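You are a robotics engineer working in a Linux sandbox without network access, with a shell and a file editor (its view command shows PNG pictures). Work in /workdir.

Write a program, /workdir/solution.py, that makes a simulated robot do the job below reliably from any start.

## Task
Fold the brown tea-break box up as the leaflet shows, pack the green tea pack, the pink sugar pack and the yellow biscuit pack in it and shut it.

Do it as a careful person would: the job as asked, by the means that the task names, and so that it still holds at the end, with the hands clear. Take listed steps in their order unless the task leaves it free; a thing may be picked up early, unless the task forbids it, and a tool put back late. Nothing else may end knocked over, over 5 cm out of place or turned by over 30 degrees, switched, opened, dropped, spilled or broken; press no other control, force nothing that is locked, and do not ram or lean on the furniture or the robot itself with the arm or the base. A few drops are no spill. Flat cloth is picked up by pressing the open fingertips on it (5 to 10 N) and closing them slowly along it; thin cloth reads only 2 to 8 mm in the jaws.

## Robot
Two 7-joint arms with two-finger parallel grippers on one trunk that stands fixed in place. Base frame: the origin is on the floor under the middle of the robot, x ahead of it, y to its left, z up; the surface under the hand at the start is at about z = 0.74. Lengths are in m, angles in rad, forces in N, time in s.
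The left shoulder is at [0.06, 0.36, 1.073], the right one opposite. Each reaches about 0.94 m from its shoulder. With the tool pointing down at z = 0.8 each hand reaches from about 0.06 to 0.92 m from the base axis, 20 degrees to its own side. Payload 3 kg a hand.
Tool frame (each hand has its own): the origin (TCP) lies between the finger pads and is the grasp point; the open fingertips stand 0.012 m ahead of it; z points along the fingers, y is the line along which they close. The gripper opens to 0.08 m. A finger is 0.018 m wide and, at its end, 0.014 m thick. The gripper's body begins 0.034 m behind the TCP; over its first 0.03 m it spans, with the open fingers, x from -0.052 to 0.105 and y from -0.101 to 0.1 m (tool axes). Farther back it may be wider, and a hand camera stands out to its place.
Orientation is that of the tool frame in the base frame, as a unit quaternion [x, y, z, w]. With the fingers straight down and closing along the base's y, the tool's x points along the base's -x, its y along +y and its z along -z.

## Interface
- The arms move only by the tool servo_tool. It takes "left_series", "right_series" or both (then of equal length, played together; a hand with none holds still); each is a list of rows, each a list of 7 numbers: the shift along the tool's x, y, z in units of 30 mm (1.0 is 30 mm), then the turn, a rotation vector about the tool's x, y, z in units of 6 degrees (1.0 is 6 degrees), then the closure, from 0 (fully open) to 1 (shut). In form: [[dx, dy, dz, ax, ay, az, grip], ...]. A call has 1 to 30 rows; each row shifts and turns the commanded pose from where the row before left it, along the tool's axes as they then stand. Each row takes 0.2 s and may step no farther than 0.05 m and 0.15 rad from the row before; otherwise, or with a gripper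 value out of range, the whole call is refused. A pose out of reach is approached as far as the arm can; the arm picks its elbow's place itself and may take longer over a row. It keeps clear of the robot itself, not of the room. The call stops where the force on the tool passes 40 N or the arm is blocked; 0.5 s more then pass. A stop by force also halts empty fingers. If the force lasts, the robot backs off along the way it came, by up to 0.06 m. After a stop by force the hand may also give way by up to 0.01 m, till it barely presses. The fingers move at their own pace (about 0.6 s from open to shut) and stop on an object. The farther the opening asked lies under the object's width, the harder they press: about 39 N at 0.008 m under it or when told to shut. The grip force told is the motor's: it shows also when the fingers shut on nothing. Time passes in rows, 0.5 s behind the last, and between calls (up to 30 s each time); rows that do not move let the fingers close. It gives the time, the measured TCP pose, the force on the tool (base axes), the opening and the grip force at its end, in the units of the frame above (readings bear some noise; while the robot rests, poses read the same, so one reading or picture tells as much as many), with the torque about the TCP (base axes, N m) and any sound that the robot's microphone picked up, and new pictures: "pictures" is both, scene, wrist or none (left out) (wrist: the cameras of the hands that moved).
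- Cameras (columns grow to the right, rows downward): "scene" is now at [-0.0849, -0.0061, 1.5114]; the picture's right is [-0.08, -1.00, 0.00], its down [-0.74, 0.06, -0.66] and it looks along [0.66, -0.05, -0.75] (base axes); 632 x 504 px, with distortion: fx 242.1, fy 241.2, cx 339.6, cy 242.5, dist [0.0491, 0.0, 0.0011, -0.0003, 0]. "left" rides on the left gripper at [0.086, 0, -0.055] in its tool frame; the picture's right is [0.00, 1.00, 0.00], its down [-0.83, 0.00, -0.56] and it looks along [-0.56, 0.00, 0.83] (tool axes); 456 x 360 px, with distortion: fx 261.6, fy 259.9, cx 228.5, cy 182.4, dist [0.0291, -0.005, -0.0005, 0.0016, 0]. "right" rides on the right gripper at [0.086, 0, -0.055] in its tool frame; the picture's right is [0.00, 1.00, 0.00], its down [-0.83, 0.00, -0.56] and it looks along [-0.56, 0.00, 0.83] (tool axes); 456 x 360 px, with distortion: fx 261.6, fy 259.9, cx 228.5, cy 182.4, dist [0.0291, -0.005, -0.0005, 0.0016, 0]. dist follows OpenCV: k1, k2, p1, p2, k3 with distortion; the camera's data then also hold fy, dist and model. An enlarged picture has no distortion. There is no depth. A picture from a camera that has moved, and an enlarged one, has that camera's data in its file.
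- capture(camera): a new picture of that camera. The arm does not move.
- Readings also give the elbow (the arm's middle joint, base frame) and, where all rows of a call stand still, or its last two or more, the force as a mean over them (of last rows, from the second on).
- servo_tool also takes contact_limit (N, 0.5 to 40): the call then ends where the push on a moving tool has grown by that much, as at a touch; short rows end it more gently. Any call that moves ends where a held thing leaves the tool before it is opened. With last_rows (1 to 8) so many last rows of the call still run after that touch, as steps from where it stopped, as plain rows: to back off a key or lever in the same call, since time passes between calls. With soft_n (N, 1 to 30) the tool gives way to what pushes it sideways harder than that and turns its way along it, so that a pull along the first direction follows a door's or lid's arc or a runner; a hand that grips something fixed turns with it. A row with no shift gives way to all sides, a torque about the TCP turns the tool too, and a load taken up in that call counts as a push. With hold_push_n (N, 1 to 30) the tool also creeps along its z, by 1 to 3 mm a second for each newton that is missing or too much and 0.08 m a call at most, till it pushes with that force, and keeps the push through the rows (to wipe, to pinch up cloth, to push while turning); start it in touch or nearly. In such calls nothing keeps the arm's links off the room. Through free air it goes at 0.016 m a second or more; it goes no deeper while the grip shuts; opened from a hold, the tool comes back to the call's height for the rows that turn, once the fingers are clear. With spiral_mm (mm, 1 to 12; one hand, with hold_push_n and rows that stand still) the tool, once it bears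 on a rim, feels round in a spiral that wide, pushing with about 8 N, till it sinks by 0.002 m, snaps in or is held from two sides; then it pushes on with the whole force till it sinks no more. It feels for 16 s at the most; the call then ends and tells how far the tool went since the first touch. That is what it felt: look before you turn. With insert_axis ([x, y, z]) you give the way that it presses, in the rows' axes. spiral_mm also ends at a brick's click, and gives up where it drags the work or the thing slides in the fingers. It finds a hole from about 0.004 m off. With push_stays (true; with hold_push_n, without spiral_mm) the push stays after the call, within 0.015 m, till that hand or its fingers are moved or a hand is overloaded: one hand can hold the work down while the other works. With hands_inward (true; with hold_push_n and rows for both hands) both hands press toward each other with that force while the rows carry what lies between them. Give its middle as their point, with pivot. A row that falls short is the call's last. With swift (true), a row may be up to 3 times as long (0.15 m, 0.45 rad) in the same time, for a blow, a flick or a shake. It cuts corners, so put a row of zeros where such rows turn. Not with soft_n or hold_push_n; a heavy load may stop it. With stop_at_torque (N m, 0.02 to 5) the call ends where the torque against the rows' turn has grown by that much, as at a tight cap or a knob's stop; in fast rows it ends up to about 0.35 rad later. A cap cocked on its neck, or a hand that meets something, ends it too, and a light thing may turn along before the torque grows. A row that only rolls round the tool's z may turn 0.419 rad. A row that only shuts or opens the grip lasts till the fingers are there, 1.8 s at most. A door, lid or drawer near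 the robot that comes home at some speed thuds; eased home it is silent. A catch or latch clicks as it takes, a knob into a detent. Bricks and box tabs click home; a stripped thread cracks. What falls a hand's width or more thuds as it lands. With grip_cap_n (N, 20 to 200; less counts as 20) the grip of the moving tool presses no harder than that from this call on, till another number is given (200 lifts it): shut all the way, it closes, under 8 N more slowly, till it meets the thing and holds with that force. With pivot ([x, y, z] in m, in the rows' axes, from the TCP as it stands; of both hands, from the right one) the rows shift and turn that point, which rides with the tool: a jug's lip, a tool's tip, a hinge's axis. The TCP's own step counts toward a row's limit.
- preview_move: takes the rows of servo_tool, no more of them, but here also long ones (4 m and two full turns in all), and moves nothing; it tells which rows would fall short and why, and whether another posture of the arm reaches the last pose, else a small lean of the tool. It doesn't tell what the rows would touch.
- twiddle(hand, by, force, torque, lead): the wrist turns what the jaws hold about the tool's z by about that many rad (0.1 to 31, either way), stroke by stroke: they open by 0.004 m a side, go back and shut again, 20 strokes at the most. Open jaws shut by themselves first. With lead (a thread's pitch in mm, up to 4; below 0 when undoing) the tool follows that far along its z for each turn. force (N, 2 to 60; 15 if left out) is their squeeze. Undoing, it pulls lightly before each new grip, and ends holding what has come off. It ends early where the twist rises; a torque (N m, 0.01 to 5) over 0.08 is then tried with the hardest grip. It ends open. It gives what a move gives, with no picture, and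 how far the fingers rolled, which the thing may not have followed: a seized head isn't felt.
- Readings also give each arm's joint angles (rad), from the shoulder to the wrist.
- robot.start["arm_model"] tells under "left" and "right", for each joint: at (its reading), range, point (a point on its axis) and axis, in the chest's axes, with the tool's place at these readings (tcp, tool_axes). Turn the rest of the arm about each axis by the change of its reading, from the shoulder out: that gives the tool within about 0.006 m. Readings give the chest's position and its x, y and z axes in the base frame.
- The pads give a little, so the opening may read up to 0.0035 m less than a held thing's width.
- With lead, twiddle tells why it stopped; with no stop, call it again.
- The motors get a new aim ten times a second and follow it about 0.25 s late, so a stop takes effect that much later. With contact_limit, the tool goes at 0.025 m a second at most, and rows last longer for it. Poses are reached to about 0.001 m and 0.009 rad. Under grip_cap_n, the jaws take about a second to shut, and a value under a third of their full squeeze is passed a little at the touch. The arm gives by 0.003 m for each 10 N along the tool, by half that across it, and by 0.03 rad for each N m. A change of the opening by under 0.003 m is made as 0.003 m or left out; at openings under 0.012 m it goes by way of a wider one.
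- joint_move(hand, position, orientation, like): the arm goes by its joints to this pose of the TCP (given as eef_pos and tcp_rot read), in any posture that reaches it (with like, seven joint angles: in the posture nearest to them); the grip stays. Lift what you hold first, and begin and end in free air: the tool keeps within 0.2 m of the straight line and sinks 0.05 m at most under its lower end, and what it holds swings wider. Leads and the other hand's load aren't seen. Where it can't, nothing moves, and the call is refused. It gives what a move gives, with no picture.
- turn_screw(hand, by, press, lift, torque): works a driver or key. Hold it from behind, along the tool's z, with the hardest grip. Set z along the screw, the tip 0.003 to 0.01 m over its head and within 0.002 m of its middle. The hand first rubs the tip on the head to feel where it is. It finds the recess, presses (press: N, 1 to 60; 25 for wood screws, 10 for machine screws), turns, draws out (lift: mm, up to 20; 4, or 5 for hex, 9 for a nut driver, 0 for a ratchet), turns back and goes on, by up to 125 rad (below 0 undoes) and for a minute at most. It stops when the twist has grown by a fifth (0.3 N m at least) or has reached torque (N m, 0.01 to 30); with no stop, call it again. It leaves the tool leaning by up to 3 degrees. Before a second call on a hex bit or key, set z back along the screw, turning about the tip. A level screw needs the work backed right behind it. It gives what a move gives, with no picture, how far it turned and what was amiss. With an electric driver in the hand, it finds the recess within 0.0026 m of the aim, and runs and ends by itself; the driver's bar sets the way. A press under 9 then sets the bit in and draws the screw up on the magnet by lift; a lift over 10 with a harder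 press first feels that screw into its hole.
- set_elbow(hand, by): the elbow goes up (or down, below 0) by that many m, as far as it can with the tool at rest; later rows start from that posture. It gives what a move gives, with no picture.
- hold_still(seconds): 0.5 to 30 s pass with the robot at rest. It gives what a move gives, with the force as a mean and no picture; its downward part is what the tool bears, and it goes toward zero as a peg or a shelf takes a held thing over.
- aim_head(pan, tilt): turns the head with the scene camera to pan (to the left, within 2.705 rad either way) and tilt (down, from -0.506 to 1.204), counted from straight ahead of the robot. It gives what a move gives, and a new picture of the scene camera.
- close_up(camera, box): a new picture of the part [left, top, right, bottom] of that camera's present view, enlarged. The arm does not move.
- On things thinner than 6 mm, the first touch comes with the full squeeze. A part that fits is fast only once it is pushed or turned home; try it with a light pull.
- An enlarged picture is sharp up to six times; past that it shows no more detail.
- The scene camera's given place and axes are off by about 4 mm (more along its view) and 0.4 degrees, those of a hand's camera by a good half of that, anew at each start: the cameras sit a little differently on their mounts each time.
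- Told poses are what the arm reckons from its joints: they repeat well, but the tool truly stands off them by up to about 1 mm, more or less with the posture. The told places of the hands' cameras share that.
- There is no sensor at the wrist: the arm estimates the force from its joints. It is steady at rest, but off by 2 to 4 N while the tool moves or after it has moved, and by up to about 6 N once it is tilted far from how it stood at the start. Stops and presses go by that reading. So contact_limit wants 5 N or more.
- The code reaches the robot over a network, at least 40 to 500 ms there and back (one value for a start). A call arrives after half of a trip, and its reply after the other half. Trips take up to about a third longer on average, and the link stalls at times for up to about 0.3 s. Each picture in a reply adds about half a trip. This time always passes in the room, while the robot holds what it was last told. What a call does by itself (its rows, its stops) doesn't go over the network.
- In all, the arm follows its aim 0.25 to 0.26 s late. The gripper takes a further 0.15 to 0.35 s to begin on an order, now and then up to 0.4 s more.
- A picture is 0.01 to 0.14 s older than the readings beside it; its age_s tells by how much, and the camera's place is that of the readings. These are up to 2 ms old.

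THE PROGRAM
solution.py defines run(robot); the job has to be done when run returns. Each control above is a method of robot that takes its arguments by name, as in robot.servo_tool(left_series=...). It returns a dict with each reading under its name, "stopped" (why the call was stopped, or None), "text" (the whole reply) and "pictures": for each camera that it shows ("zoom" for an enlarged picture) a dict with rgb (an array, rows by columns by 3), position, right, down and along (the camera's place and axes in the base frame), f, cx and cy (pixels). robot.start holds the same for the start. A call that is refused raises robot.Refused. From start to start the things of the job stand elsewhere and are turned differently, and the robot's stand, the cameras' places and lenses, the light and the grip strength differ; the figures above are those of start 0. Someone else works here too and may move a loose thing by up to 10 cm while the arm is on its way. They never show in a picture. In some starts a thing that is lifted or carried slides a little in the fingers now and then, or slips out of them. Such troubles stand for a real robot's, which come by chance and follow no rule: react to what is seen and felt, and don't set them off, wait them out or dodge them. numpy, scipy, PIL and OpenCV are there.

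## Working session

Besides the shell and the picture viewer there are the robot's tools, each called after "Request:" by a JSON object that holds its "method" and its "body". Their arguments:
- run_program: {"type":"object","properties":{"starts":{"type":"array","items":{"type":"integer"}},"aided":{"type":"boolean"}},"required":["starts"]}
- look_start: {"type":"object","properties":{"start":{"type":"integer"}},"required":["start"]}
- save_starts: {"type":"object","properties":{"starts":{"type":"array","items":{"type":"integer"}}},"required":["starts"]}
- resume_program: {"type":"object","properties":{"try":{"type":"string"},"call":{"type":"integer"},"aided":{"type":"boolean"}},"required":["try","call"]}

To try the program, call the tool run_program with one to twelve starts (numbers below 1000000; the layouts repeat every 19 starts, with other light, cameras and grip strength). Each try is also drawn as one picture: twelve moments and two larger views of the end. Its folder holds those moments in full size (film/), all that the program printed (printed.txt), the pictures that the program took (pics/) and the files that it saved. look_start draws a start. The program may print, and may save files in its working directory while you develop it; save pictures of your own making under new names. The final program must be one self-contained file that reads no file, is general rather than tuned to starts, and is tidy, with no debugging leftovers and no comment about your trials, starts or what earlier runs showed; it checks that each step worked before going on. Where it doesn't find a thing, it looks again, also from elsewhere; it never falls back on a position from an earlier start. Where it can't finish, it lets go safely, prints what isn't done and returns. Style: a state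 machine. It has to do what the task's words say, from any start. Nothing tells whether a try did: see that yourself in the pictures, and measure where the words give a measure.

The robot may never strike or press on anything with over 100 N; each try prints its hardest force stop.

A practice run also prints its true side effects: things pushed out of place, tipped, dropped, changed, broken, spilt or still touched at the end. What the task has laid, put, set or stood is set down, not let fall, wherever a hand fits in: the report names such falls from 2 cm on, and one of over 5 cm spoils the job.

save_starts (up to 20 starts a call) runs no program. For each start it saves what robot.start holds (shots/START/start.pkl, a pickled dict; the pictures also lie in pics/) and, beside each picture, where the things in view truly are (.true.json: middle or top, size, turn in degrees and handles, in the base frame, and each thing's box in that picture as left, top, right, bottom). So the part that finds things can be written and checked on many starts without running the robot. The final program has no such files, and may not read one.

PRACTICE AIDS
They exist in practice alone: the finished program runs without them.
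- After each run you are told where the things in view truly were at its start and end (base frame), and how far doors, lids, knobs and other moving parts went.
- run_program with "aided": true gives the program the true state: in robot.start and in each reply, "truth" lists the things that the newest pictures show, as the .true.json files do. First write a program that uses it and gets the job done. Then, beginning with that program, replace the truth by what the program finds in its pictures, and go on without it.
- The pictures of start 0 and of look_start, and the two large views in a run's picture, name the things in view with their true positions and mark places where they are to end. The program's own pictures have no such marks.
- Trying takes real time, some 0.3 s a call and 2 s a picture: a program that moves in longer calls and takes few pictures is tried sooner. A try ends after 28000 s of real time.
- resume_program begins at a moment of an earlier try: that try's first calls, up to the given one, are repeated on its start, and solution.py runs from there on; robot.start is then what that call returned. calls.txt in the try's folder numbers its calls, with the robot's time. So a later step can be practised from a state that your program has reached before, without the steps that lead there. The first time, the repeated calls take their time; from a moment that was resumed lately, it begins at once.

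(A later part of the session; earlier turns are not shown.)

```bash
cd /workdir && sed -n 420,900p parts/e_job.py
```

```text
        Shutting slides the box, so the lid's angle is sought again once the box's place is known.
        """
        self.arms.move({side: [peering(self.box, side)] for side in HAND})
        views = self.look(HAND)
        self.shape = self.fit(views, self.shape, self.half_done).shape
        self.park()
        return self.shape["back"] + self.shape["lid"] > 176.5

    def pick(self, name, z):
        """Grip a pack across its width and lift it; gives the hand."""
        place, gap = self.locate(name), gentle_gap(name)
        side = 1 if place.origin[1] < 0 else -1
        self.park(side)
        hover = pack_grip(side, place, 65, OPEN)
        self.arms.arrive({side: [hover.raised(175), hover]})
        seen = find_pack(self.eyes.from_hand(side), name, self.table, place.origin, 200)
        if not seen or np.linalg.norm(seen.origin - place.origin) > 12 or abs(wrap(seen.yaw - place.yaw, 0, 180)) > 8:
            raise Moved(f"the {name} pack was moved")
        self.packs[name] = seen
        self.arms.go(side, pack_grip(side, seen, 32, OPEN), speed=120)
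        if self.arms.feel(side, pack_grip(side, seen, z, OPEN), 10):
            raise Moved(f"the fingers came down on the {name} pack")
        self.arms.go(side, pack_grip(side, seen, z, gap).lasting(6))
        self.load = Load(side, name, np.zeros(3), [])
        self.load = self.load._replace(seat=self.slip())
        self.carry(pack_grip(side, seen, CARRY_Z, gap), speed=100)
        return side

    def loaded(self):
        return 1.5 < self.arms.gap(self.load.side) - gentle_gap(self.load.name) < 8

    def slip(self):
        """How far the carried pack has slid along the tool's x and z, and how far it has pitched."""
        side, name, seat, _ = self.load
        if not self.loaded():
            raise Slipped(f"the {name} pack is not in the fingers")
        return pack_in_hand(self.eyes.from_hand(side), name, self.arms.pose(side)) - seat

    def carry(self, *waypoints, **options):
        side, name, _, way_back = self.load
        self.arms.arrive({side: waypoints}, loose=True, **options)
        if not self.loaded():
            raise Slipped(f"the {name} pack slipped out of the fingers")
        way_back += waypoints

    def set_down(self):
        """Lower the carried pack till it bears on the table, and let it go."""
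        side, arms = self.load.side, self.arms
        aim = arms.aim[side].lasting(1)
        if self.loaded():
            with suppress(Stopped):
                arms.go(side, aim.raised(self.table + 14 - aim.pos[2]), speed=20, contact_limit=6)
        free = arms.aim[side].opened(min(arms.gap(side) + 14, OPEN))
        self.load = None
        arms.go(side, free, free.backed(70).lasting(1), loose=True)

    def let_go(self):
        """Release whatever the hands hold or press, and take them clear."""
        if self.load:
            if self.loaded():
                self.arms.go(self.load.side, *self.load.way_back[::-1] or [self.arms.aim[self.load.side]], loose=True)
            self.set_down()
        for side in HAND:
            if side not in self.pins and not (self.grip and self.grip.side == side):
                aim = self.arms.aim[side].lasting(1)
                if aim.pos[2] < self.table + 235:
                    free, (x, y, z) = aim.opened(max(aim.gap, 30)), -90 * aim.rot[:, 2]
                    with suppress(Stopped):
                        self.arms.go(side, free, free.moved(vec(max(x, 0), y, z)).lasting(1), speed=90, loose=True)
                self.park(side)
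        for side in list(self.pins):
            self.unpin(side)
        if self.grip:
            self.release_front()
        self.park()

    # ---- the states

    def survey(self):
        """Find the blank, and learn from several views of it how the cameras sit."""
        self.park()
        table = self.eyes.whole_table()
        x, y = brownest_spot(table, TABLE_HEIGHT)
        shape = search_box(table, dict(FLAT, x=x - 50, y=y, z=TABLE_HEIGHT, yaw=-90), 70, 180)
        shape = fit_box([table], shape, dict(x=20, y=20, yaw=8)).shape
        middle = place_of(shape).world((0, 60, 0))
        views = [self.eyes.around(middle, 270)]
        for ahead, roll in ((-40, 0), (40, 170)):
            self.arms.move({side: [Pose(middle + (ahead, -side * 180, 170), turn(EZ, side * roll) @ DOWN, OPEN)]
                            for side in HAND})
            views += map(self.eyes.from_hand, HAND)
        self.park()
        table = self.eyes.whole_table()
        for free in (dict(z=10), {}):
            for mount in self.eyes.mounts.values():
                mount[:] = 0
            fit = fit_box(views + [table], shape, dict(x=20, y=20, yaw=3, **free), MOUNT_SPREAD,
                          reaches=(20, 14, 8, 4, 2.5, 2.5))
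            if abs(fit.shape["z"] - TABLE_HEIGHT) > 7:
                break
        found, sought = sum(fit.support.values())
        if found < 0.88 * sought:
            raise Moved("the views of the blank do not agree")
        self.shape = fit.shape
        self.packs = {name: find_pack(table, name, self.table) or self.locate(name) for name in PACKS}
        things = panel_outlines(self.shape) + [pack_corners(*pack) for pack in self.packs.items()]
        self.surround = surroundings(table, self.table, things)
        behind = self.surround.taken[:, abs(Room.YS) < 140].any(axis=1) & (Room.XS > middle[0] + 100)
        self.far_limit = Room.XS[behind].min(initial=Room.XS[-1])
        return State.CLEAR_TABLE

    def clear_table(self):
        """Move aside the packs that lie where the blank or the fingers will pass."""
        places = drag_places(self.box, self.flat_place(), self.far_limit - 15, self.shape)
        places += [self.work_place(y, room) for y in (-50, 50) for room in (ROOM_UPRIGHT, ROOM_FLAT)]
        outlines = []
        for index, place in enumerate(places):
            upright = {"back": 90} if index >= len(places) - 4 else {}
            outlines += panel_outlines(dict(self.shape, x=place.origin[0], y=place.origin[1], yaw=place.yaw, **upright))
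        outlines.append(self.work_place().world([(x, y, 0) for x in (-270, 270) for y in (-60, 0)]))
        passage = Room(outlines)
        for name, place in self.packs.items():
            if passage.clearance(pack_points(name, place)) > 8:
                continue
            others = Room([pack_corners(*pack) for pack in self.packs.items() if pack[0] != name])
            if spot := parking_spot(name, place, passage, others, self.surround):
                side = self.pick(name, 6)
                self.carry(pack_grip(side, spot, CARRY_Z, gentle_gap(name)), speed=150)
                self.set_down()
                self.packs[name] = spot
                self.arms.go(side, self.arms.aim[side].raised(100))
                self.park(side)
        return State.FRONT_WALL

    def front_wall(self):
        """Raise the base by the front edge, grip the front wall and bring it down upright."""
        self.look(unsure=lying())
        if self.shape["front"] > 45:
            return State.PLACE_BLANK
        arms, box = self.arms, self.box
        ways = (way for way in lifting_options(box)[:8] if arms.can_follow(lifting_stages(box, *way)))
        grip, pin = next(ways, (None, None))
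        if not grip:
            raise Trouble("the arms cannot both reach the blank")
        side = grip.side
        arms.arrive({hand: [pose] for hand, pose in lifting_stages(box, grip, pin)[0].items()})
        box = self.confirm_box(HAND)
        edge = partial(at_front_edge, box, grip)
        self.pin(-side, lambda z: on_back_wall(box, pin, z), CARD, box.way(0, -pin.lean / 8, -28))
        angle, bite, lean, depth = self.catch_edge(side, edge)
        arms.go(side, *(edge(a, bite, b, depth) for a, b in np.linspace((angle, lean), (30, 22), 5)), speed=50)
        arms.go(side, edge(34, bite, 22, (depth + 25) / 2), edge(39, bite, 22, 25), speed=30)
        arms.go(side, *(edge(39, bite, 22, 25, gap=gap) for gap in range(72, -1, -8)),
                edge(39, bite + 3, 22, 25, gap=0).lasting(3))
        if arms.gap(side) < 1.2:
            raise Trouble("the front wall is not between the fingers")
        self.grip, self.held_at = grip._replace(reach=50), box
        arms.wait(4)
        self.unpin(-side)
        self.park(-side)
        arms.go(side, *(on_front_wall(box, self.grip, angle, base=base)
                        for base, angle in ((30, 72), (23, 80), (15, 88), (4, 90))), speed=80)
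        self.shape.update(front=90, base=0, back=12)
        self.seat()
        arms.go(side, *map(self.holding, (100, 110, 120)), speed=80, spin=23)
        arms.wait(7)
        arms.go(side, *map(self.holding, (105, 90, 75)), speed=100)
        self.shape["front"] = 75
        self.release_front()
        self.park()
        self.shape.update(front=66, base=12, back=0)
        self.look(unsure=lying())
        if self.shape["front"] < 45:
            raise Trouble("the front wall does not stay up")
        return State.PLACE_BLANK

    def place_blank(self):
        """Slide the blank square in front of the robot, with new grips where one will not do."""
        self.look(unsure=lying())
        box, goal = self.box, self.flat_place()
        roomy = self.far_limit - box.origin[0] > ROOM_FLAT - 8
        if roomy and abs(wrap(box.yaw - goal.yaw)) < 5 and np.linalg.norm(box.origin - goal.origin) < 30:
            return State.BACK_WALL
        places = drag_places(box, goal, self.far_limit - 15, self.shape)
        for grip, count in dragging_options(places):
            stages = [on_front_wall(box, grip, 90).raised(75)]
            stages += [on_front_wall(place, grip, 90) for place in [box] + places[:count][::-3][::-1]]
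            if self.arms.can_follow([{grip.side: pose} for pose in stages]):
                self.take_front(grip)
                self.drag(places[1:count])
                self.release_front()
                self.park()
                return State.PLACE_BLANK
        raise Trouble("no hand can turn the blank")

    def back_wall(self):
        """Hold a flap down, swing the lid up and press the back wall far over the base.

        The swing is slow, so that the crease yields before its spring can turn the blank.
        """
        self.look(unsure=lying(back=108))
        arms, box, start = self.arms, self.box, self.shape["base"] + self.shape["back"]
        if start > 85:
            return State.EARS
        start = start if start < 30 else min(start - 6, 65)
        arms.arrive({-1: [on_flap(box, -1, 70)], 1: [behind_lid(box, 1, start, -14).raised(110)]})
        box = self.confirm_box(HAND)
        self.pin(-1, lambda z: on_flap(box, -1, z), CARD, -30 * EZ)

        def lid(angle, bite=3):
            return behind_lid(box, 1, angle, bite, under=12 * (angle < 65))

        arms.go(1, lid(start, -14), speed=120)
        arms.go(1, lid(start), speed=30)
        arms.go(1, *map(lid, np.linspace(start, max(start, 40), 4)), speed=60)
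        arms.go(1, *(lid(angle) for angle in range(50, 141, 10) if angle > start), speed=15)
        arms.go(1, on_back(box, 1, 140, 145, 118), on_back(box, 1, 140, 140), on_back(box, 1, 138, 55), speed=40)
        for angle in (146, 152, 158, 163, 167, 171, 175):
            arms.go(1, on_back(box, 1, angle, 55), speed=25)
            if arms.force(1)[2] > 24:
                break
        arms.wait(12)
        arms.go(1, on_back(box, 1, 138, 55), on_back(box, 1, 135, 140), on_back(box, 1, 135, 145, 118), speed=60)
        arms.go(1, *map(lid, range(130, 69, -10)), speed=120)
        arms.go(1, lid(70).moved(box.way(45, 25)), upright(1, lid(70)).moved(box.way(130, 25)))
        self.unpin(-1, 110)
        self.park()
        self.shape.update({"left back ear": -35, "right back ear": -35, "right wing": 5}, base=0, back=97, lid=2)
        self.look(unsure=[any_of("back", range(10, 110, 4)), any_of("front", range(45, 80, 5))])
        if self.shape["back"] < 85:
            raise Trouble("the back wall does not stay up")
        return State.EARS

    def ears(self):
        """One hand holds the box; a finger of the other sweeps the ears of its side inward."""
        sides = [side for side in (1, -1) if min(self.shape[part(side, ear)] for ear in EAR_STROKES) < 70]
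        if not sides:
            return State.SIDE_WALLS
        arms, side = self.arms, sides[0]
        self.hold_box(-side, 50 * side)
        self.look([-side])
        box = self.box
        if self.shape[part(side, "back ear")] < -8:
            arms.go(side, behind_ear(box, side, 108, 110, 215), behind_ear(box, side, 108, 45, 140))
            arms.go(side, behind_ear(box, side, 106), behind_ear(box, side, 42), speed=80)
            arms.wait(4)
            arms.go(side, behind_ear(box, side, 65), behind_ear(box, side, 65, 45, 175), speed=100)
            arms.go(side, aside(box, side))
            self.shape[part(side, "back ear")] = 10
        arms.go(side, abreast(box, side))
        for ear, wall in (("front ear", self.shape["front"]), ("back ear", 90)):
            if self.shape[part(side, ear)] < 70:
                stroke = ear_stroke(box, side, ear, wall)
                arms.arrive({side: stroke[:1]})
                arms.go(side, *stroke[1:], speed=80, spin=29)
                arms.wait(5)
                arms.go(side, *stroke[-2:-6:-1], stroke[-5].moved(box.way(side * 50, -10, 50)), speed=150)
                self.shape[part(side, ear)] = 89
        self.shape["back"] = 87
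        arms.go(side, abreast(box, side))
        self.look(HAND, unsure=[any_of(part(side, ear), range(-40, 101, 10)) for ear in EAR_STROKES])
        if min(self.shape[part(side, ear)] for ear in EAR_STROKES) < 70:
            raise Trouble(f"an ear at the {HAND[side]} does not stay in")
        return State.EARS

    def side_walls(self):
        """Roll a side flap over the ears and lock it; with both done, bring the box to the middle."""
        sides = [side for side in (-1, 1) if side not in self.locked]
        if not sides:
            if self.grip:
                self.park(-self.grip.side)
                self.drag(drag_places(self.held_at, self.work_place()))
                self.release_front()
            return State.PACK
        arms, side = self.arms, sides[0]
        if self.half_done:
            self.look()
        outer, top, inner = (self.shape[crease] for crease in flap_at(side, ROLL_STAGES[0]))
        if outer < 80 or inner < 85:
            self.hold_box(-side, 50 * side)
            arms.go(side, abreast(self.box, side))
            self.look(HAND)
            self.half_done = [[flap_at(side, angles) for angles in ROLL_STAGES]]
            arms.sounds.clear()
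            if top + inner < 60:
                self.roll_flap(side)
            else:
                self.right_flap(side, outer)
            self.lock_wall(side)
        self.half_done = []
        self.locked.add(side)
        self.shape.update(flap_at(side, ROLL_STAGES[-1]), **{part(side, ear): 90 for ear in EAR_STROKES}, back=89)
        return State.SIDE_WALLS

    def pack(self):
        """Lay the packs side by side on the base, clear of the walls where the lid's flaps go."""
        self.park()
        view = self.look()[0]
        names = [name for name in SLOTS if not pack_in_box(view, name, self.box)]
        if not names:
            return State.WINGS
        arms, name = self.arms, names[0]
        slot, (length, width, _) = SLOTS[name], PACKS[name]
        side = self.pick(name, slot.pick_z)
        box = self.box

        def carrying(x, y, z, tilt=slot.tilt, gap=gentle_gap(name)):
            return box.pose((x, y - 8, z), leaning(EX, tilt), -EY, gap)

        lane, aim = carrying(side * 268, -15, CARRY_Z, 0), arms.aim[side]
        outside = vec(aim.pos[0], -side * max(-side * aim.pos[1], -side * lane.pos[1]), aim.pos[2])
        self.carry(aim._replace(pos=outside), aim._replace(pos=lane.pos), lane, speed=180)
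        self.look([side])
        box = self.box
        self.carry(carrying(side * 240, -15, 100, 0), carrying(slot.down_x, 0, 100))
        forward, down, pitch = self.slip()
        if abs(forward) > 12 or abs(down) > 6 or abs(pitch) > 8:
            raise Slipped(f"the {name} pack slid in the fingers")
        y, z = min(8, 56.5 - length / 2) + forward, slot.final_z + max(down, 0)
        arms.go(side, carrying(slot.down_x, forward, 85))
        if not arms.feel(side, carrying(slot.down_x, forward, z), 8):
            arms.feel(side, carrying(slot.final_x, y, z), 8)
        elif arms.pose(side).pos[2] > self.table + 65:
            raise Slipped(f"the {name} pack came down on the rim")
        free = arms.aim[side].opened(width + 5, 5)
        self.load = None
        arms.go(side, free, free.backed(70).lasting(1), carrying(0, -10, 100, 0, OPEN),
                carrying(side * 300, -40, 150, 0, OPEN), loose=True)
        return State.PACK

    def wings(self):
        """Fold each wing till it stands square enough to slide in past its wall."""
        sides = [side for side in (-1, 1) if self.shape[part(side, "wing")] < WING_IN - 1.5]
        if not sides:
            return State.SHUT
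        side = sides[0]
        self.hold_box(-side, 0, *((68, 10) if self.shape[part(-side, "wing")] < 45 else (30, 3)))
        self.arms.go(side, aside(self.box, side))
        self.look(HAND)
        for gap in (18.5, 15.5, 12.5):
            self.pinch_wing(side, gap)
            if self.shape["tuck"] < 12:
                self.crease_tuck(side)
            self.arms.go(side, aside(self.box, side))
            self.look(HAND, unsure=[any_of(part(side, "wing"), range(0, 101, 10))])
            if self.shape[part(side, "wing")] > WING_IN:
                return State.WINGS
        raise Trouble(f"the {HAND[side]} wing does not stay folded")

    def shut(self):
        """Bend the tuck flap under, carry the lid down so that the flap goes in, and press it shut."""
        if self.grip:
            self.release_front()
        self.park()
        if self.half_done:
            if self.inspect_lid():
                return State.DONE
            if self.shape["lid"] > 20:
                raise Trouble("the lid stands half shut")
            self.half_done = []
            return State.WINGS
        self.look()
        self.arms.arrive({-1: [on_rim(self.box, -1, 125, 150, -110), on_rim(self.box, -1, 95, y=-75)]})
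        box = self.confirm_box([-1])
        self.pin(-1, lambda z: on_rim(box, -1, z), 63.5, -20 * EZ)
        self.half_done = [[dict(lid=lid, tuck=tuck) for lid in range(0, 92, 7) for tuck in (25, 60, 90)]]
        if self.shape["tuck"] < 55:
            self.bend_tuck()
        self.lower_lid()
        self.park()
        if not self.inspect_lid():
            raise Trouble("the lid does not stay shut")
        return State.DONE

    def step(self, state):
        return getattr(self, state.name.lower())()


def let_go(job, robot):
    """Free the hands; a move that is stopped on the way is taken up again."""
    for _ in range(3):
        with suppress(Trouble, robot.Refused):
            return job.let_go()


def run(robot):
    job, state, visits, setbacks = Job(robot), State.SURVEY, Counter(), Counter()
    while state is not State.DONE and visits[state] < 20 and setbacks[state] <= 4:
        visits[state] += 1
        try:
            state = job.step(state)
        except (Trouble, robot.Refused, ValueError) as trouble:
            print(f"Trying to {state.value}: {trouble}.")
            setbacks[state] += 0.5 if isinstance(trouble, (Moved, Slipped)) else 1
            let_go(job, robot)
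    if state is State.DONE:
        print("The box is folded, packed and shut.")
    else:
        let_go(job, robot)
        states = list(State)
        print("Not done:", "; ".join(left.value for left in states[states.index(state):-1]))
```

```bash
cd /workdir && cat parts/c_arms.py; cat mm.py; cat /tmp/diag.py; cat devtail.py; cat cfg.py
```

```text
# ------------------------------------------------------------------------------------ moving

DOWN = tool_axes(-EZ, -EX)
ROW_TIME, MOST_ROWS = 0.2, 30
SHOULDER = {side: vec(60, -side * 360) for side in HAND}


def swing_and_roll(side, rot):
    """Tool axes as a lean from upright (a rotation vector) and the camera's turn outward."""
    axis = np.cross(-EZ, rot[:, 2])
    swing = axis / (np.linalg.norm(axis) + 1e-12) * heading(-rot[2, 2], np.linalg.norm(axis))
    camera = Rotation.from_rotvec(-swing, degrees=True).apply(rot[:, 0])
    return np.append(swing, wrap(heading(-camera[0], -side * camera[1]), middle=60))


def upright(side, pose):
    return pose._replace(rot=turn(EZ, side * swing_and_roll(side, pose.rot)[3]) @ DOWN, rows=1)


def between(side, start, goal, share):
    """A pose part of the way to a goal; the wrist rolls the way that stays within its range."""
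    a, b = swing_and_roll(side, start.rot), swing_and_roll(side, goal.rot)
    *swing, roll = a + (b - a) * share
    rot = Rotation.from_rotvec(swing, degrees=True).as_matrix() @ turn(EZ, side * roll) @ DOWN
    return Pose(start.pos + (goal.pos - start.pos) * share, rot, goal.gap)


def fill_in(side, start, waypoints, speed, spin):
    """One pose for each row of a move along the waypoints."""
    poses = []
    for goal in waypoints:
        rots = [between(side, start, goal, share).rot for share in np.linspace(0, 1, 5)]
        angle = 4 * np.degrees(max(np.linalg.norm(turn_between(a, b)) for a, b in zip(rots, rots[1:])))
        seconds = max(np.linalg.norm(goal.pos - start.pos) / speed, angle / spin)
        count = max(goal.rows, int(np.ceil(seconds / ROW_TIME - 1e-6)))
        poses += [between(side, start, goal, (i + 1) / count) for i in range(count)]
        start = goal
    return poses


def rows_along(start, poses):
    rows = []
    for pose in poses:
        shift = start.rot.T @ (pose.pos - start.pos) / 30
        rotation = np.degrees(turn_between(start.rot, pose.rot)) / 6
        rows.append([*map(float, shift), *map(float, rotation), float(np.clip(1 - pose.gap / 80, 0, 1))])
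        start = pose
    return rows


class Stopped(Trouble):
    """A move ended early."""


class Arms:
    """Both arms, with the poses they were last told to hold."""

    def __init__(self, robot):
        self.robot, self.reading, self.sounds = robot, robot.start, []
        self.aim = {side: self.pose(side) for side in HAND}

    def call(self, control, **arguments):
        reply = getattr(self.robot, control)(**arguments)
        if "left_eef_pos" in reply:
            self.reading = reply
        if reply.get("heard"):
            self.sounds.append(str(reply["heard"]))
        return reply

    def heard(self, sound):
        return any(sound in heard for heard in self.sounds)

    def read(self, side, name):
        return np.array(self.reading[f"{HAND[side]}_{name}"], float)

    def gap(self, side):
        return float(self.read(side, "finger_gap")) * 1000

    def force(self, side):
        return self.read(side, "wrist_force")

    def pose(self, side):
        rot = Rotation.from_quat(self.read(side, "tcp_rot")).as_matrix()
        return Pose(self.read(side, "eef_pos") * 1000, rot, self.gap(side))

    def lag(self, side):
        """How far the hand is from its aim: a distance and an angle."""
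        pose, aim = self.pose(side), self.aim[side]
        return (np.linalg.norm(pose.pos - aim.pos),
                np.degrees(np.linalg.norm(turn_between(pose.rot, aim.rot))))

    def shortfall(self, side):
        """The lag less the arm's give under the force that it bears."""
        return self.lag(side) - vec(0.4 * np.linalg.norm(self.force(side)), 0)

    def balls(self, side):
        """Spheres (middle and radius) that cover an arm."""
        pose, roll = self.pose(side), self.read(side, "joint angles")[6]
        wrist, cuff, palm, left, right, camera = pose.pos + vec(
            (88 * np.cos(roll), -side * 88 * np.sin(roll), -207), (0, 0, -207), (0, 0, -100),
            (0, -75, -65), (0, 75, -65), (90, 0, -62)) @ pose.rot.T
        elbow = self.read(side, "elbow") * 1000
        chains = [(vec(*SHOULDER[side], 1073), elbow, 90), (elbow, wrist, 90), (wrist, cuff, 65), (cuff, palm, 55),
                  (left, right, 40), (palm, camera, 25)]
        chains += [(pose.pos + pose.rot[:, 1] * finger * (pose.gap / 2 + 7), end, 18)
                   for finger, end in ((-1, left), (1, right))]
        return np.vstack([np.linspace((*a, radius), (*b, radius), 5) for a, b, radius in chains])

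    def in_posture(self, side, joints):
        return np.abs(self.read(side, "joint angles") - joints).max() < 0.1

    def take_posture(self, side, pose, joints):
        """Go by the joints, through free air, to a pose, in the posture nearest to the given one."""
        stopped = self.call("joint_move", hand=HAND[side], position=list(pose.pos / 1000), like=list(joints),
                            orientation=list(Rotation.from_matrix(pose.rot).as_quat()))["stopped"]
        self.aim[side] = pose._replace(gap=self.aim[side].gap)
        if stopped:
            self.take_pose_as_aim(side)
            raise Stopped(stopped)

    def take_pose_as_aim(self, side):
        self.aim[side] = self.pose(side)._replace(gap=self.aim[side].gap)

    def wait(self, seconds):
        self.call("hold_still", seconds=seconds)

    def queues(self, paths, speed, spin):
        queues = {side: fill_in(side, self.aim[side], path, speed, spin) for side, path in paths.items()}
        length = max(map(len, queues.values()), default=0)
        return {side: queue + queue[-1:] * (length - len(queue)) for side, queue in queues.items()}

    def series(self, queues):
        return {f"{HAND[side]}_series": rows_along(self.aim[side], queue) for side, queue in queues.items()}

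    def move(self, paths, speed=220, spin=40, loose=False, **options):
        """Lead one hand or both along their waypoints (mm/s, degrees/s).

        loose: what lies between the fingers is meant to slide out of them.
        """
        queues = self.queues(paths, speed, spin)
        while left := max(map(len, queues.values()), default=0):
            count = -(-left // -(-left // MOST_ROWS))
            batch = {side: queue[:count] for side, queue in queues.items()}
            stopped = self.call("servo_tool", **self.series(batch), **options)["stopped"]
            self.aim.update({side: poses[-1] for side, poses in batch.items()})
            distance, angle = np.max([self.shortfall(side) for side in batch], axis=0)
            if stopped or distance > 13 or angle > 7:
                for side, poses in batch.items():
                    self.take_pose_as_aim(side)
                    count = 1 + np.argmin([np.linalg.norm(pose.pos - self.aim[side].pos) for pose in poses])
                if not (loose and "left the tool" in (stopped or "")):
                    raise Stopped(stopped or f"an arm fell short by {distance:.0f} mm, {angle:.0f} degrees")
            queues = {side: queue[count:] for side, queue in queues.items()}

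    def go(self, side, *waypoints, **options):
        self.move({side: waypoints}, **options)

    def arrive(self, paths, **options):
        """A move that ends in free air, made good where an arm did not follow exactly."""
        self.move(paths, **options)
        for side, path in paths.items():
            if np.any(self.lag(side) > vec(2.0, 1.2)):
                self.wait(0.5)
            if np.any(self.lag(side) > vec(2.0, 1.2)):
                self.take_pose_as_aim(side)
                self.go(side, path[-1], speed=50)

    def feel(self, side, pose, force, speed=25):
        """Go slowly toward a pose; tell whether something was touched on the way."""
        try:
            self.go(side, pose, speed=speed, contact_limit=force)
        except Stopped:
            return True
        return False

    def can_follow(self, stages):
        """Whether the arms reach a list of {side: pose} in turn and keep clear of each other."""
        rows, poses = {side: [] for side in stages[0]}, dict(self.aim)
        for stage in stages:
            halves = 2 if any(abs(swing_and_roll(side, pose.rot) - swing_and_roll(side, poses[side].rot))[3] > 120
                              for side, pose in stage.items()) else 1
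            for side in rows:
                goal = stage.get(side, poses[side])
                rows[side] += [between(side, poses[side], goal, (i + 1) / halves) for i in range(halves)]
                poses[side] = goal
        return "fall short" not in self.call("preview_move", **self.series(rows))["text"]


class Eyes:
    """The three cameras, with what is known of how they sit on their mounts."""

    def __init__(self, arms):
        self.arms = arms
        self.mounts = {camera: np.zeros(6) for camera in ("scene", *HAND.values())}
        self.wide = self.view("scene", arms.reading["pictures"]["scene"])

    def view(self, camera, picture):
        balls = np.vstack([self.arms.balls(side) for side in HAND if HAND[side] != camera])
        return View(camera, picture, self.mounts, balls)

    def close_up(self, points):
        """An enlarged view, by the scene camera, of the part of the room that holds the points."""
        pixels = self.wide.project(np.array(points))[0]
        size = vec(self.wide.width, self.wide.height) - 1
        half = size * min((np.ptp(pixels, axis=0) / size).max(), 1) / 2
        middle = np.clip((pixels.min(axis=0) + pixels.max(axis=0)) / 2, half, size - half)
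        box = [int(v) for v in (*(middle - half), *(middle + half))]
        return self.view("scene", self.arms.call("close_up", camera="scene", box=box)["pictures"]["zoom"])

    def around(self, centre, radius):
        return self.close_up([centre + radius * vec(cos(a), sin(a), 0) for a in range(0, 360, 45)])

    def whole_table(self):
        return self.close_up([(x, y, TABLE_HEIGHT) for x in (230, 950) for y in (-600, 480)])

    def from_hand(self, side):
        camera = HAND[side]
        return self.view(camera, self.arms.call("capture", camera=camera)["pictures"][camera])
#!/usr/bin/env python3
"""mm.py rundir cols width name-prefixes... -> /tmp/m.png"""
import sys, glob, os
from PIL import Image, ImageDraw
d=sorted(glob.glob(f'/workdir/runs/{sys.argv[1]}*'))[0]
cols,w=int(sys.argv[2]),int(sys.argv[3])
fs=[]
for a in sys.argv[4:]:
    fs+=sorted(glob.glob(f'{d}/{a}*.png')) if '/' in a else sorted(glob.glob(f'{d}/pics/{a}*.png'))
h=int(w*0.795); rows=(len(fs)+cols-1)//cols
W=Image.new('RGB',(cols*w,rows*h))
for i,f in enumerate(fs):
    im=Image.open(f).convert('RGB').resize((w,h),Image.LANCZOS)
    ImageDraw.Draw(im).text((3,3),os.path.basename(f)[:-4],fill=(255,255,0))
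    W.paste(im,((i%cols)*w,(i//cols)*h))
W.save('/tmp/m.png'); print(len(fs),W.size)
import numpy as np
def run(robot):
    s=robot.start
    print(s.get('stopped'))
    for h in ('left','right'):
        print(h,np.round(s[h+'_eef_pos'],4),np.round(s[h+'_wrist_force'],1),s[h+'_finger_gap'],np.round(s[h+'_elbow'],2))
    robot.capture(camera='right'); robot.capture(camera='left')
    robot.close_up(camera='scene',box=[150,120,520,415])
# ---------------------------------------------------------------- development only
import pickle, glob, time, traceback, sys, os
np.set_printoptions(precision=1, suppress=True, linewidth=200)
CFG=dict(STOP=None,RETRY=0,VERBOSE=0,FROM=[],AT=None)
exec(open('/workdir/cfg.py').read(),CFG)
_log=open('log.txt','w')
def log(*a): print(*a,file=_log,flush=True)
NAMES={'front wall':'front','back wall':'back','lid':'lid','tuck flap':'tuck'}
for _s in ('left','right'):
    NAMES.update({f'{_s} outer wall':f'{_s} outer',f'{_s} inner wall':f'{_s} inner',f'{_s} wall top':f'{_s} top',f'{_s} lid wing':f'{_s} wing',f'{_s} back ear':f'{_s} back ear',f'{_s} front ear':f'{_s} front ear'})
def short(n): return ''.join({'left':'l','right':'r','front':'F','back':'B','ear':'e','outer':'O','inner':'I','top':'T','lid':'L','base':'b','wing':'w','tuck':'K'}[w] for w in n.split())
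def true_shape(T):
    out={}; ts={t['name'][20:]:t for t in T if 'tea-break' in t['name']}
    for k,t in ts.items():
        if k in NAMES: out[NAMES[k]]=t['now']
    if '' in ts:
        b=ts['']; out.update(x=b['centre'][0]*1000,y=b['centre'][1]*1000,yaw=b['yaw'],tilt=b['tilt'],base=b['tilt'])
        if 'back' in out: out['back']-=b['tilt']
        ey=vec(-sin(b['yaw']),cos(b['yaw']),0)
        for wall,sg in (('back',1),('front',-1)):
            for sd in ('left','right'):
                k=f'{sd} {wall} ear'
                if wall not in out and k in ts:
                    ax=np.array(ts[k]['axis'])*(1 if k[0]=='l' else -1)*sg; out[wall]=heading(ax@ey*sg,ax[2])-(b['tilt'] if wall=='front' else 0)
    for t in T:
        if t['name'].endswith(' pack'): out[t['name'].split()[0]]=(t['centre'][0]*1000,t['centre'][1]*1000,t['centre'][2]*1000,t['yaw'],t.get('tilt',0))
    return out
class Spy:
    def __init__(s,robot,n0=0): s.r=robot; s.start=robot.start; s.Refused=robot.Refused; s.n=n0; s.truth={}; s.pics=[]; s.t=robot.start['t']; s.job=None; s.ey=0; s.fmax=0
    def __getattr__(s,name):
        def f(**k):
            r=getattr(s.r,name)(**k); s.n+=1; s.t=r.get('t',s.t)
            if name in('servo_tool','joint_move','set_elbow','hold_still'):
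                pickle.dump((s.n,name,k,{a:r[a] for a in r if a.split('_')[-1] in('joint angles','pos','rot','elbow','stopped','t')}),_trace); _trace.flush()
            if r.get('pictures'):
                T=true_shape(r.get('truth',[])); s.truth.update(T); s.pics.append((s.n,k.get('camera'),T))
            if name=='preview_move' and 'fall short' in r['text']: log('   preview:',r['text'].replace('\n',' ').replace(' hand would fall short','')[:170])
            if name=='joint_move' and CFG['VERBOSE']: log(f'   [{s.n}] elbow',k['hand'],fm(r[k['hand']+'_elbow'],2),f"t={r['t']:.1f}")
            if r.get('heard'): log(f'   [{s.n}] heard',r['heard'])
            if r.get('stopped') and not k.get('contact_limit'): log(f'   [{s.n}] stopped',r['stopped'][:110])
            if 'right_elbow' in r:
                s.ey=min(s.ey,r['right_elbow'][1]); s.fmax=max(s.fmax,*(np.linalg.norm(r[h+'_wrist_force']) for h in HAND.values()))
                if name=='servo_tool' and s.job and s.job.shape:
                    B=s.job.box; line=f'   [{s.n}] L{sys._getframe(2).f_lineno if 0 else where()}'
                    for h in HAND.values():
                        if h+'_series' in k:
                            R=Rotation.from_quat(r[h+'_tcp_rot']).as_matrix(); tip=B.local(np.array(r[h+'_eef_pos'])*1000+R[:,2]*12)
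                            line+=f" {h[0]}({tip[0]:.1f},{tip[1]:.1f},{tip[2]:.1f}) F{fm(B.axes.T@r[h+'_wrist_force'])} g{r[h+'_finger_gap']*1000:.1f} j{r[h+'_joint angles'][3]:.1f},{r[h+'_joint angles'][4]:.1f},{r[h+'_joint angles'][5]:.1f},{r[h+'_joint angles'][6]:.1f} e{r[h+'_elbow'][1]:.2f}"
                    print(line,file=_moves,flush=True)
            return r
        return f
_moves=open('moves.txt','w'); _trace=open('trace.pkl','wb')
def where():
    return '>'.join(f'{f.name}:{f.lineno}' for f in traceback.extract_stack() if hasattr(Job,f.name) and f.name not in('step','<lambda>') and f.filename==__file__ and f.lineno<TAIL)
TAIL=where.__code__.co_firstlineno-60
def fm(v,k=0): return '('+','.join(f'{x:.{k}f}' for x in v)+')'
class P(pickle.Pickler):
    def persistent_id(s,o):
        if isinstance(o,Spy): return 'robot'
        if isinstance(o,type) and globals().get(o.__name__) is o and o.__module__==Job.__module__: return o.__name__
class U(pickle.Unpickler):
    def persistent_load(s,p): return s.spy if p=='robot' else globals()[p]
_fit=Job.fit; LOOKS=[]
def fit(self,views,shape,unsure):
    spy=self.arms.robot; f=_fit(self,views,shape,unsure); pics=spy.pics[-len(views):]; T={}
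    for p in pics: T.update(p[2])
    LOOKS.append(dict(where=where(),pics=[p[:2] for p in pics],balls=[v.balls for v in views],prior=dict(shape),unsure=unsure,fit=dict(f.shape),truth=T,mounts={k:v.copy() for k,v in self.eyes.mounts.items()}))
    pickle.dump(LOOKS,open('looks.pkl','wb'))
    fo,so=sum(f.support.values()); S=f.shape
    e=f"err{fm((S['x']-T['x'],S['y']-T['y'],wrap(S['yaw']-T['yaw'])),1)}" if 'x' in T else ''
    log(f"  [{spy.n}] look {fo:.0f}/{so:.0f} d{f.doubt['x']:.1f},{f.doubt['y']:.1f},{f.doubt['yaw']:.1f} {fm((S['x'],S['y'],S['yaw']))} {e}",
        *[f"{short(k)}={S[k]:.0f}"+(f"/{T[k]:.0f}" if k in T else '') for k in FLAT if (abs(S[k])>2.5 or abs(T.get(k,0))>2.5) and not (k.split()[0] in [HAND[s] for s in self.locked] and k[-4:]!='wing')],
        *[f"{n[0]}{fm(self.box.local(T[n][:3]))}/{wrap(T[n][3]-S['yaw']-90,0,180):.0f}/{T[n][4]}" for n in PACKS if n in T and len(self.locked)==2 and abs(self.box.local(T[n][:3])[0])<150])
    return f
Job.fit=fit
_slip=Job.slip
def slip(self):
    s=_slip(self); log('   slip',self.load.name,fm(s,1)); return s
Job.slip=slip
def film(job,after,cams=None):
    go=Arms.move
    def move(self,paths,*a,**k):
        try: go(self,paths,*a,**k)
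        finally:
            spy=self.robot
            if any(a in where() for a in after):
                for c in cams or [HAND[s] for s in paths]:
                    if c=='scene': job.box_views()
                    else: spy.capture(camera=c)
                T=spy.truth; log('   film',where(),*[f'{short(k)}={T[k]:.0f}' for k in FLAT if abs(T.get(k,0))>1.5],fm([T.get(k,0) for k in('x','y','yaw')],1))
    Arms.move=move
def run(robot):
    spy=Spy(robot); state=State.SURVEY; setbacks=Counter()
    if robot.start['t']>0:
        def t_of(f): return pickle.load(open(f,'rb'))
        fns=[f for r_ in CFG['FROM'] for f in glob.glob(f"/workdir/runs/{r_}/state_*.pkl") if abs(t_of(f)-robot.start['t'])<0.02]
        fn=CFG.get('STATE') or max(fns,key=os.path.getmtime)
        u=U(open(fn,'rb')); u.spy=spy; t=u.load()
        spy.n,state,job=u.load(); job.arms.reading=robot.start; log('resumed',fn)
        if CFG['AT']: state=State[CFG['AT']]
    else: job=Job(spy)
    spy.job=job; t0=time.time()
    if 'hook' in CFG: CFG['hook'](globals(),job)
    if 'lab' in CFG:
        for s in HAND: job.arms.aim[s]=job.arms.pose(s)
        exec(CFG['lab'],dict(globals(),job=job,self=job,arms=job.arms,spy=spy)); return
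    while state is not State.DONE:
        log(f'[{spy.n}] t={spy.t:.0f} {state.name} (elbow {spy.ey:.2f}, Fmax {spy.fmax:.0f})'); spy.ey=spy.fmax=0
        with open(f'state_{spy.n:04d}_{state.name}.pkl','wb') as f: p=P(f); p.dump(spy.t); p.dump((spy.n,state,job))
        if state.name==CFG['STOP']: break
        try:
            before=state; state=job.step(state)
            if before is State.SURVEY:
                T=spy.truth; S=job.shape; log('  far',job.far_limit,'z',S['z'],*job.eyes.mounts.values(),*[f"{n[0]}{fm(p.origin[:2])}"+(fm(p.origin[:2]-T[n][:2]) if n in T else '') for n,p in job.packs.items()])
        except (Trouble,robot.Refused) as e:
            tb=[f for f in traceback.extract_tb(e.__traceback__) if f.lineno<TAIL and hasattr(Job,f.name)]
            log(f'  [{spy.n}] TROUBLE',type(e).__name__,str(e)[:150],'@',*[f'{f.name}:{f.lineno}' for f in tb]); setbacks[state]+=1
            if job.shape:
                job.box_views(HAND); T=spy.truth; log('    truth',*[f'{short(k)}={T[k]:.0f}' for k in FLAT if abs(T.get(k,0))>2.5],fm([T.get(k,0) for k in('x','y','yaw','tilt')]))
            if setbacks[state]>CFG['RETRY']+2*isinstance(e,(Moved,Slipped)): break
            for _ in range(3):
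                try: job.let_go(); break
                except (Trouble,robot.Refused) as e2: log('   let_go failed',str(e2)[:100],[f'{f.name}:{f.lineno}' for f in traceback.extract_tb(e2.__traceback__) if hasattr(Job,f.name)])
    log(f'[{spy.n}] t={spy.t:.0f} END {state.name} real {time.time()-t0:.0f} (elbow {spy.ey:.2f}, Fmax {spy.fmax:.0f})')
RETRY=4
FROM=[]
```

View /workdir/runs/103_start141/film.png

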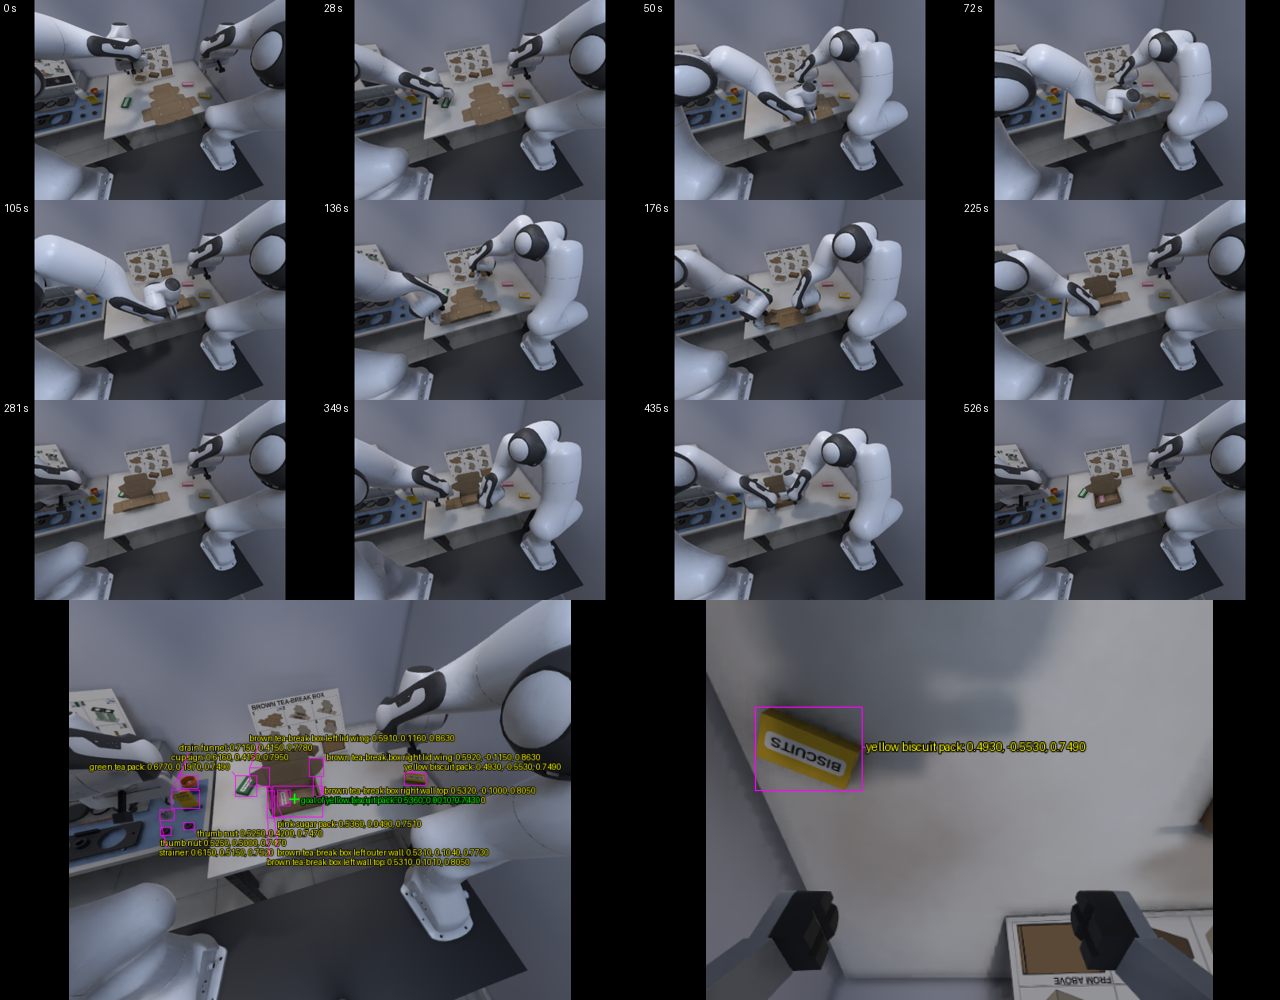

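```bash
cd /workdir && ./mm.py 103_start141 3 480 000_scene 329 330 332 338 339 && sed -n 278,315p runs/103_start141/calls.txt | head -5
```

```text
6 (1440, 762)
278 475.8 s capture
279 478.3 s servo_tool
280 478.4 s capture
281 479.2 s servo_tool
282 482.5 s servo_tool
```

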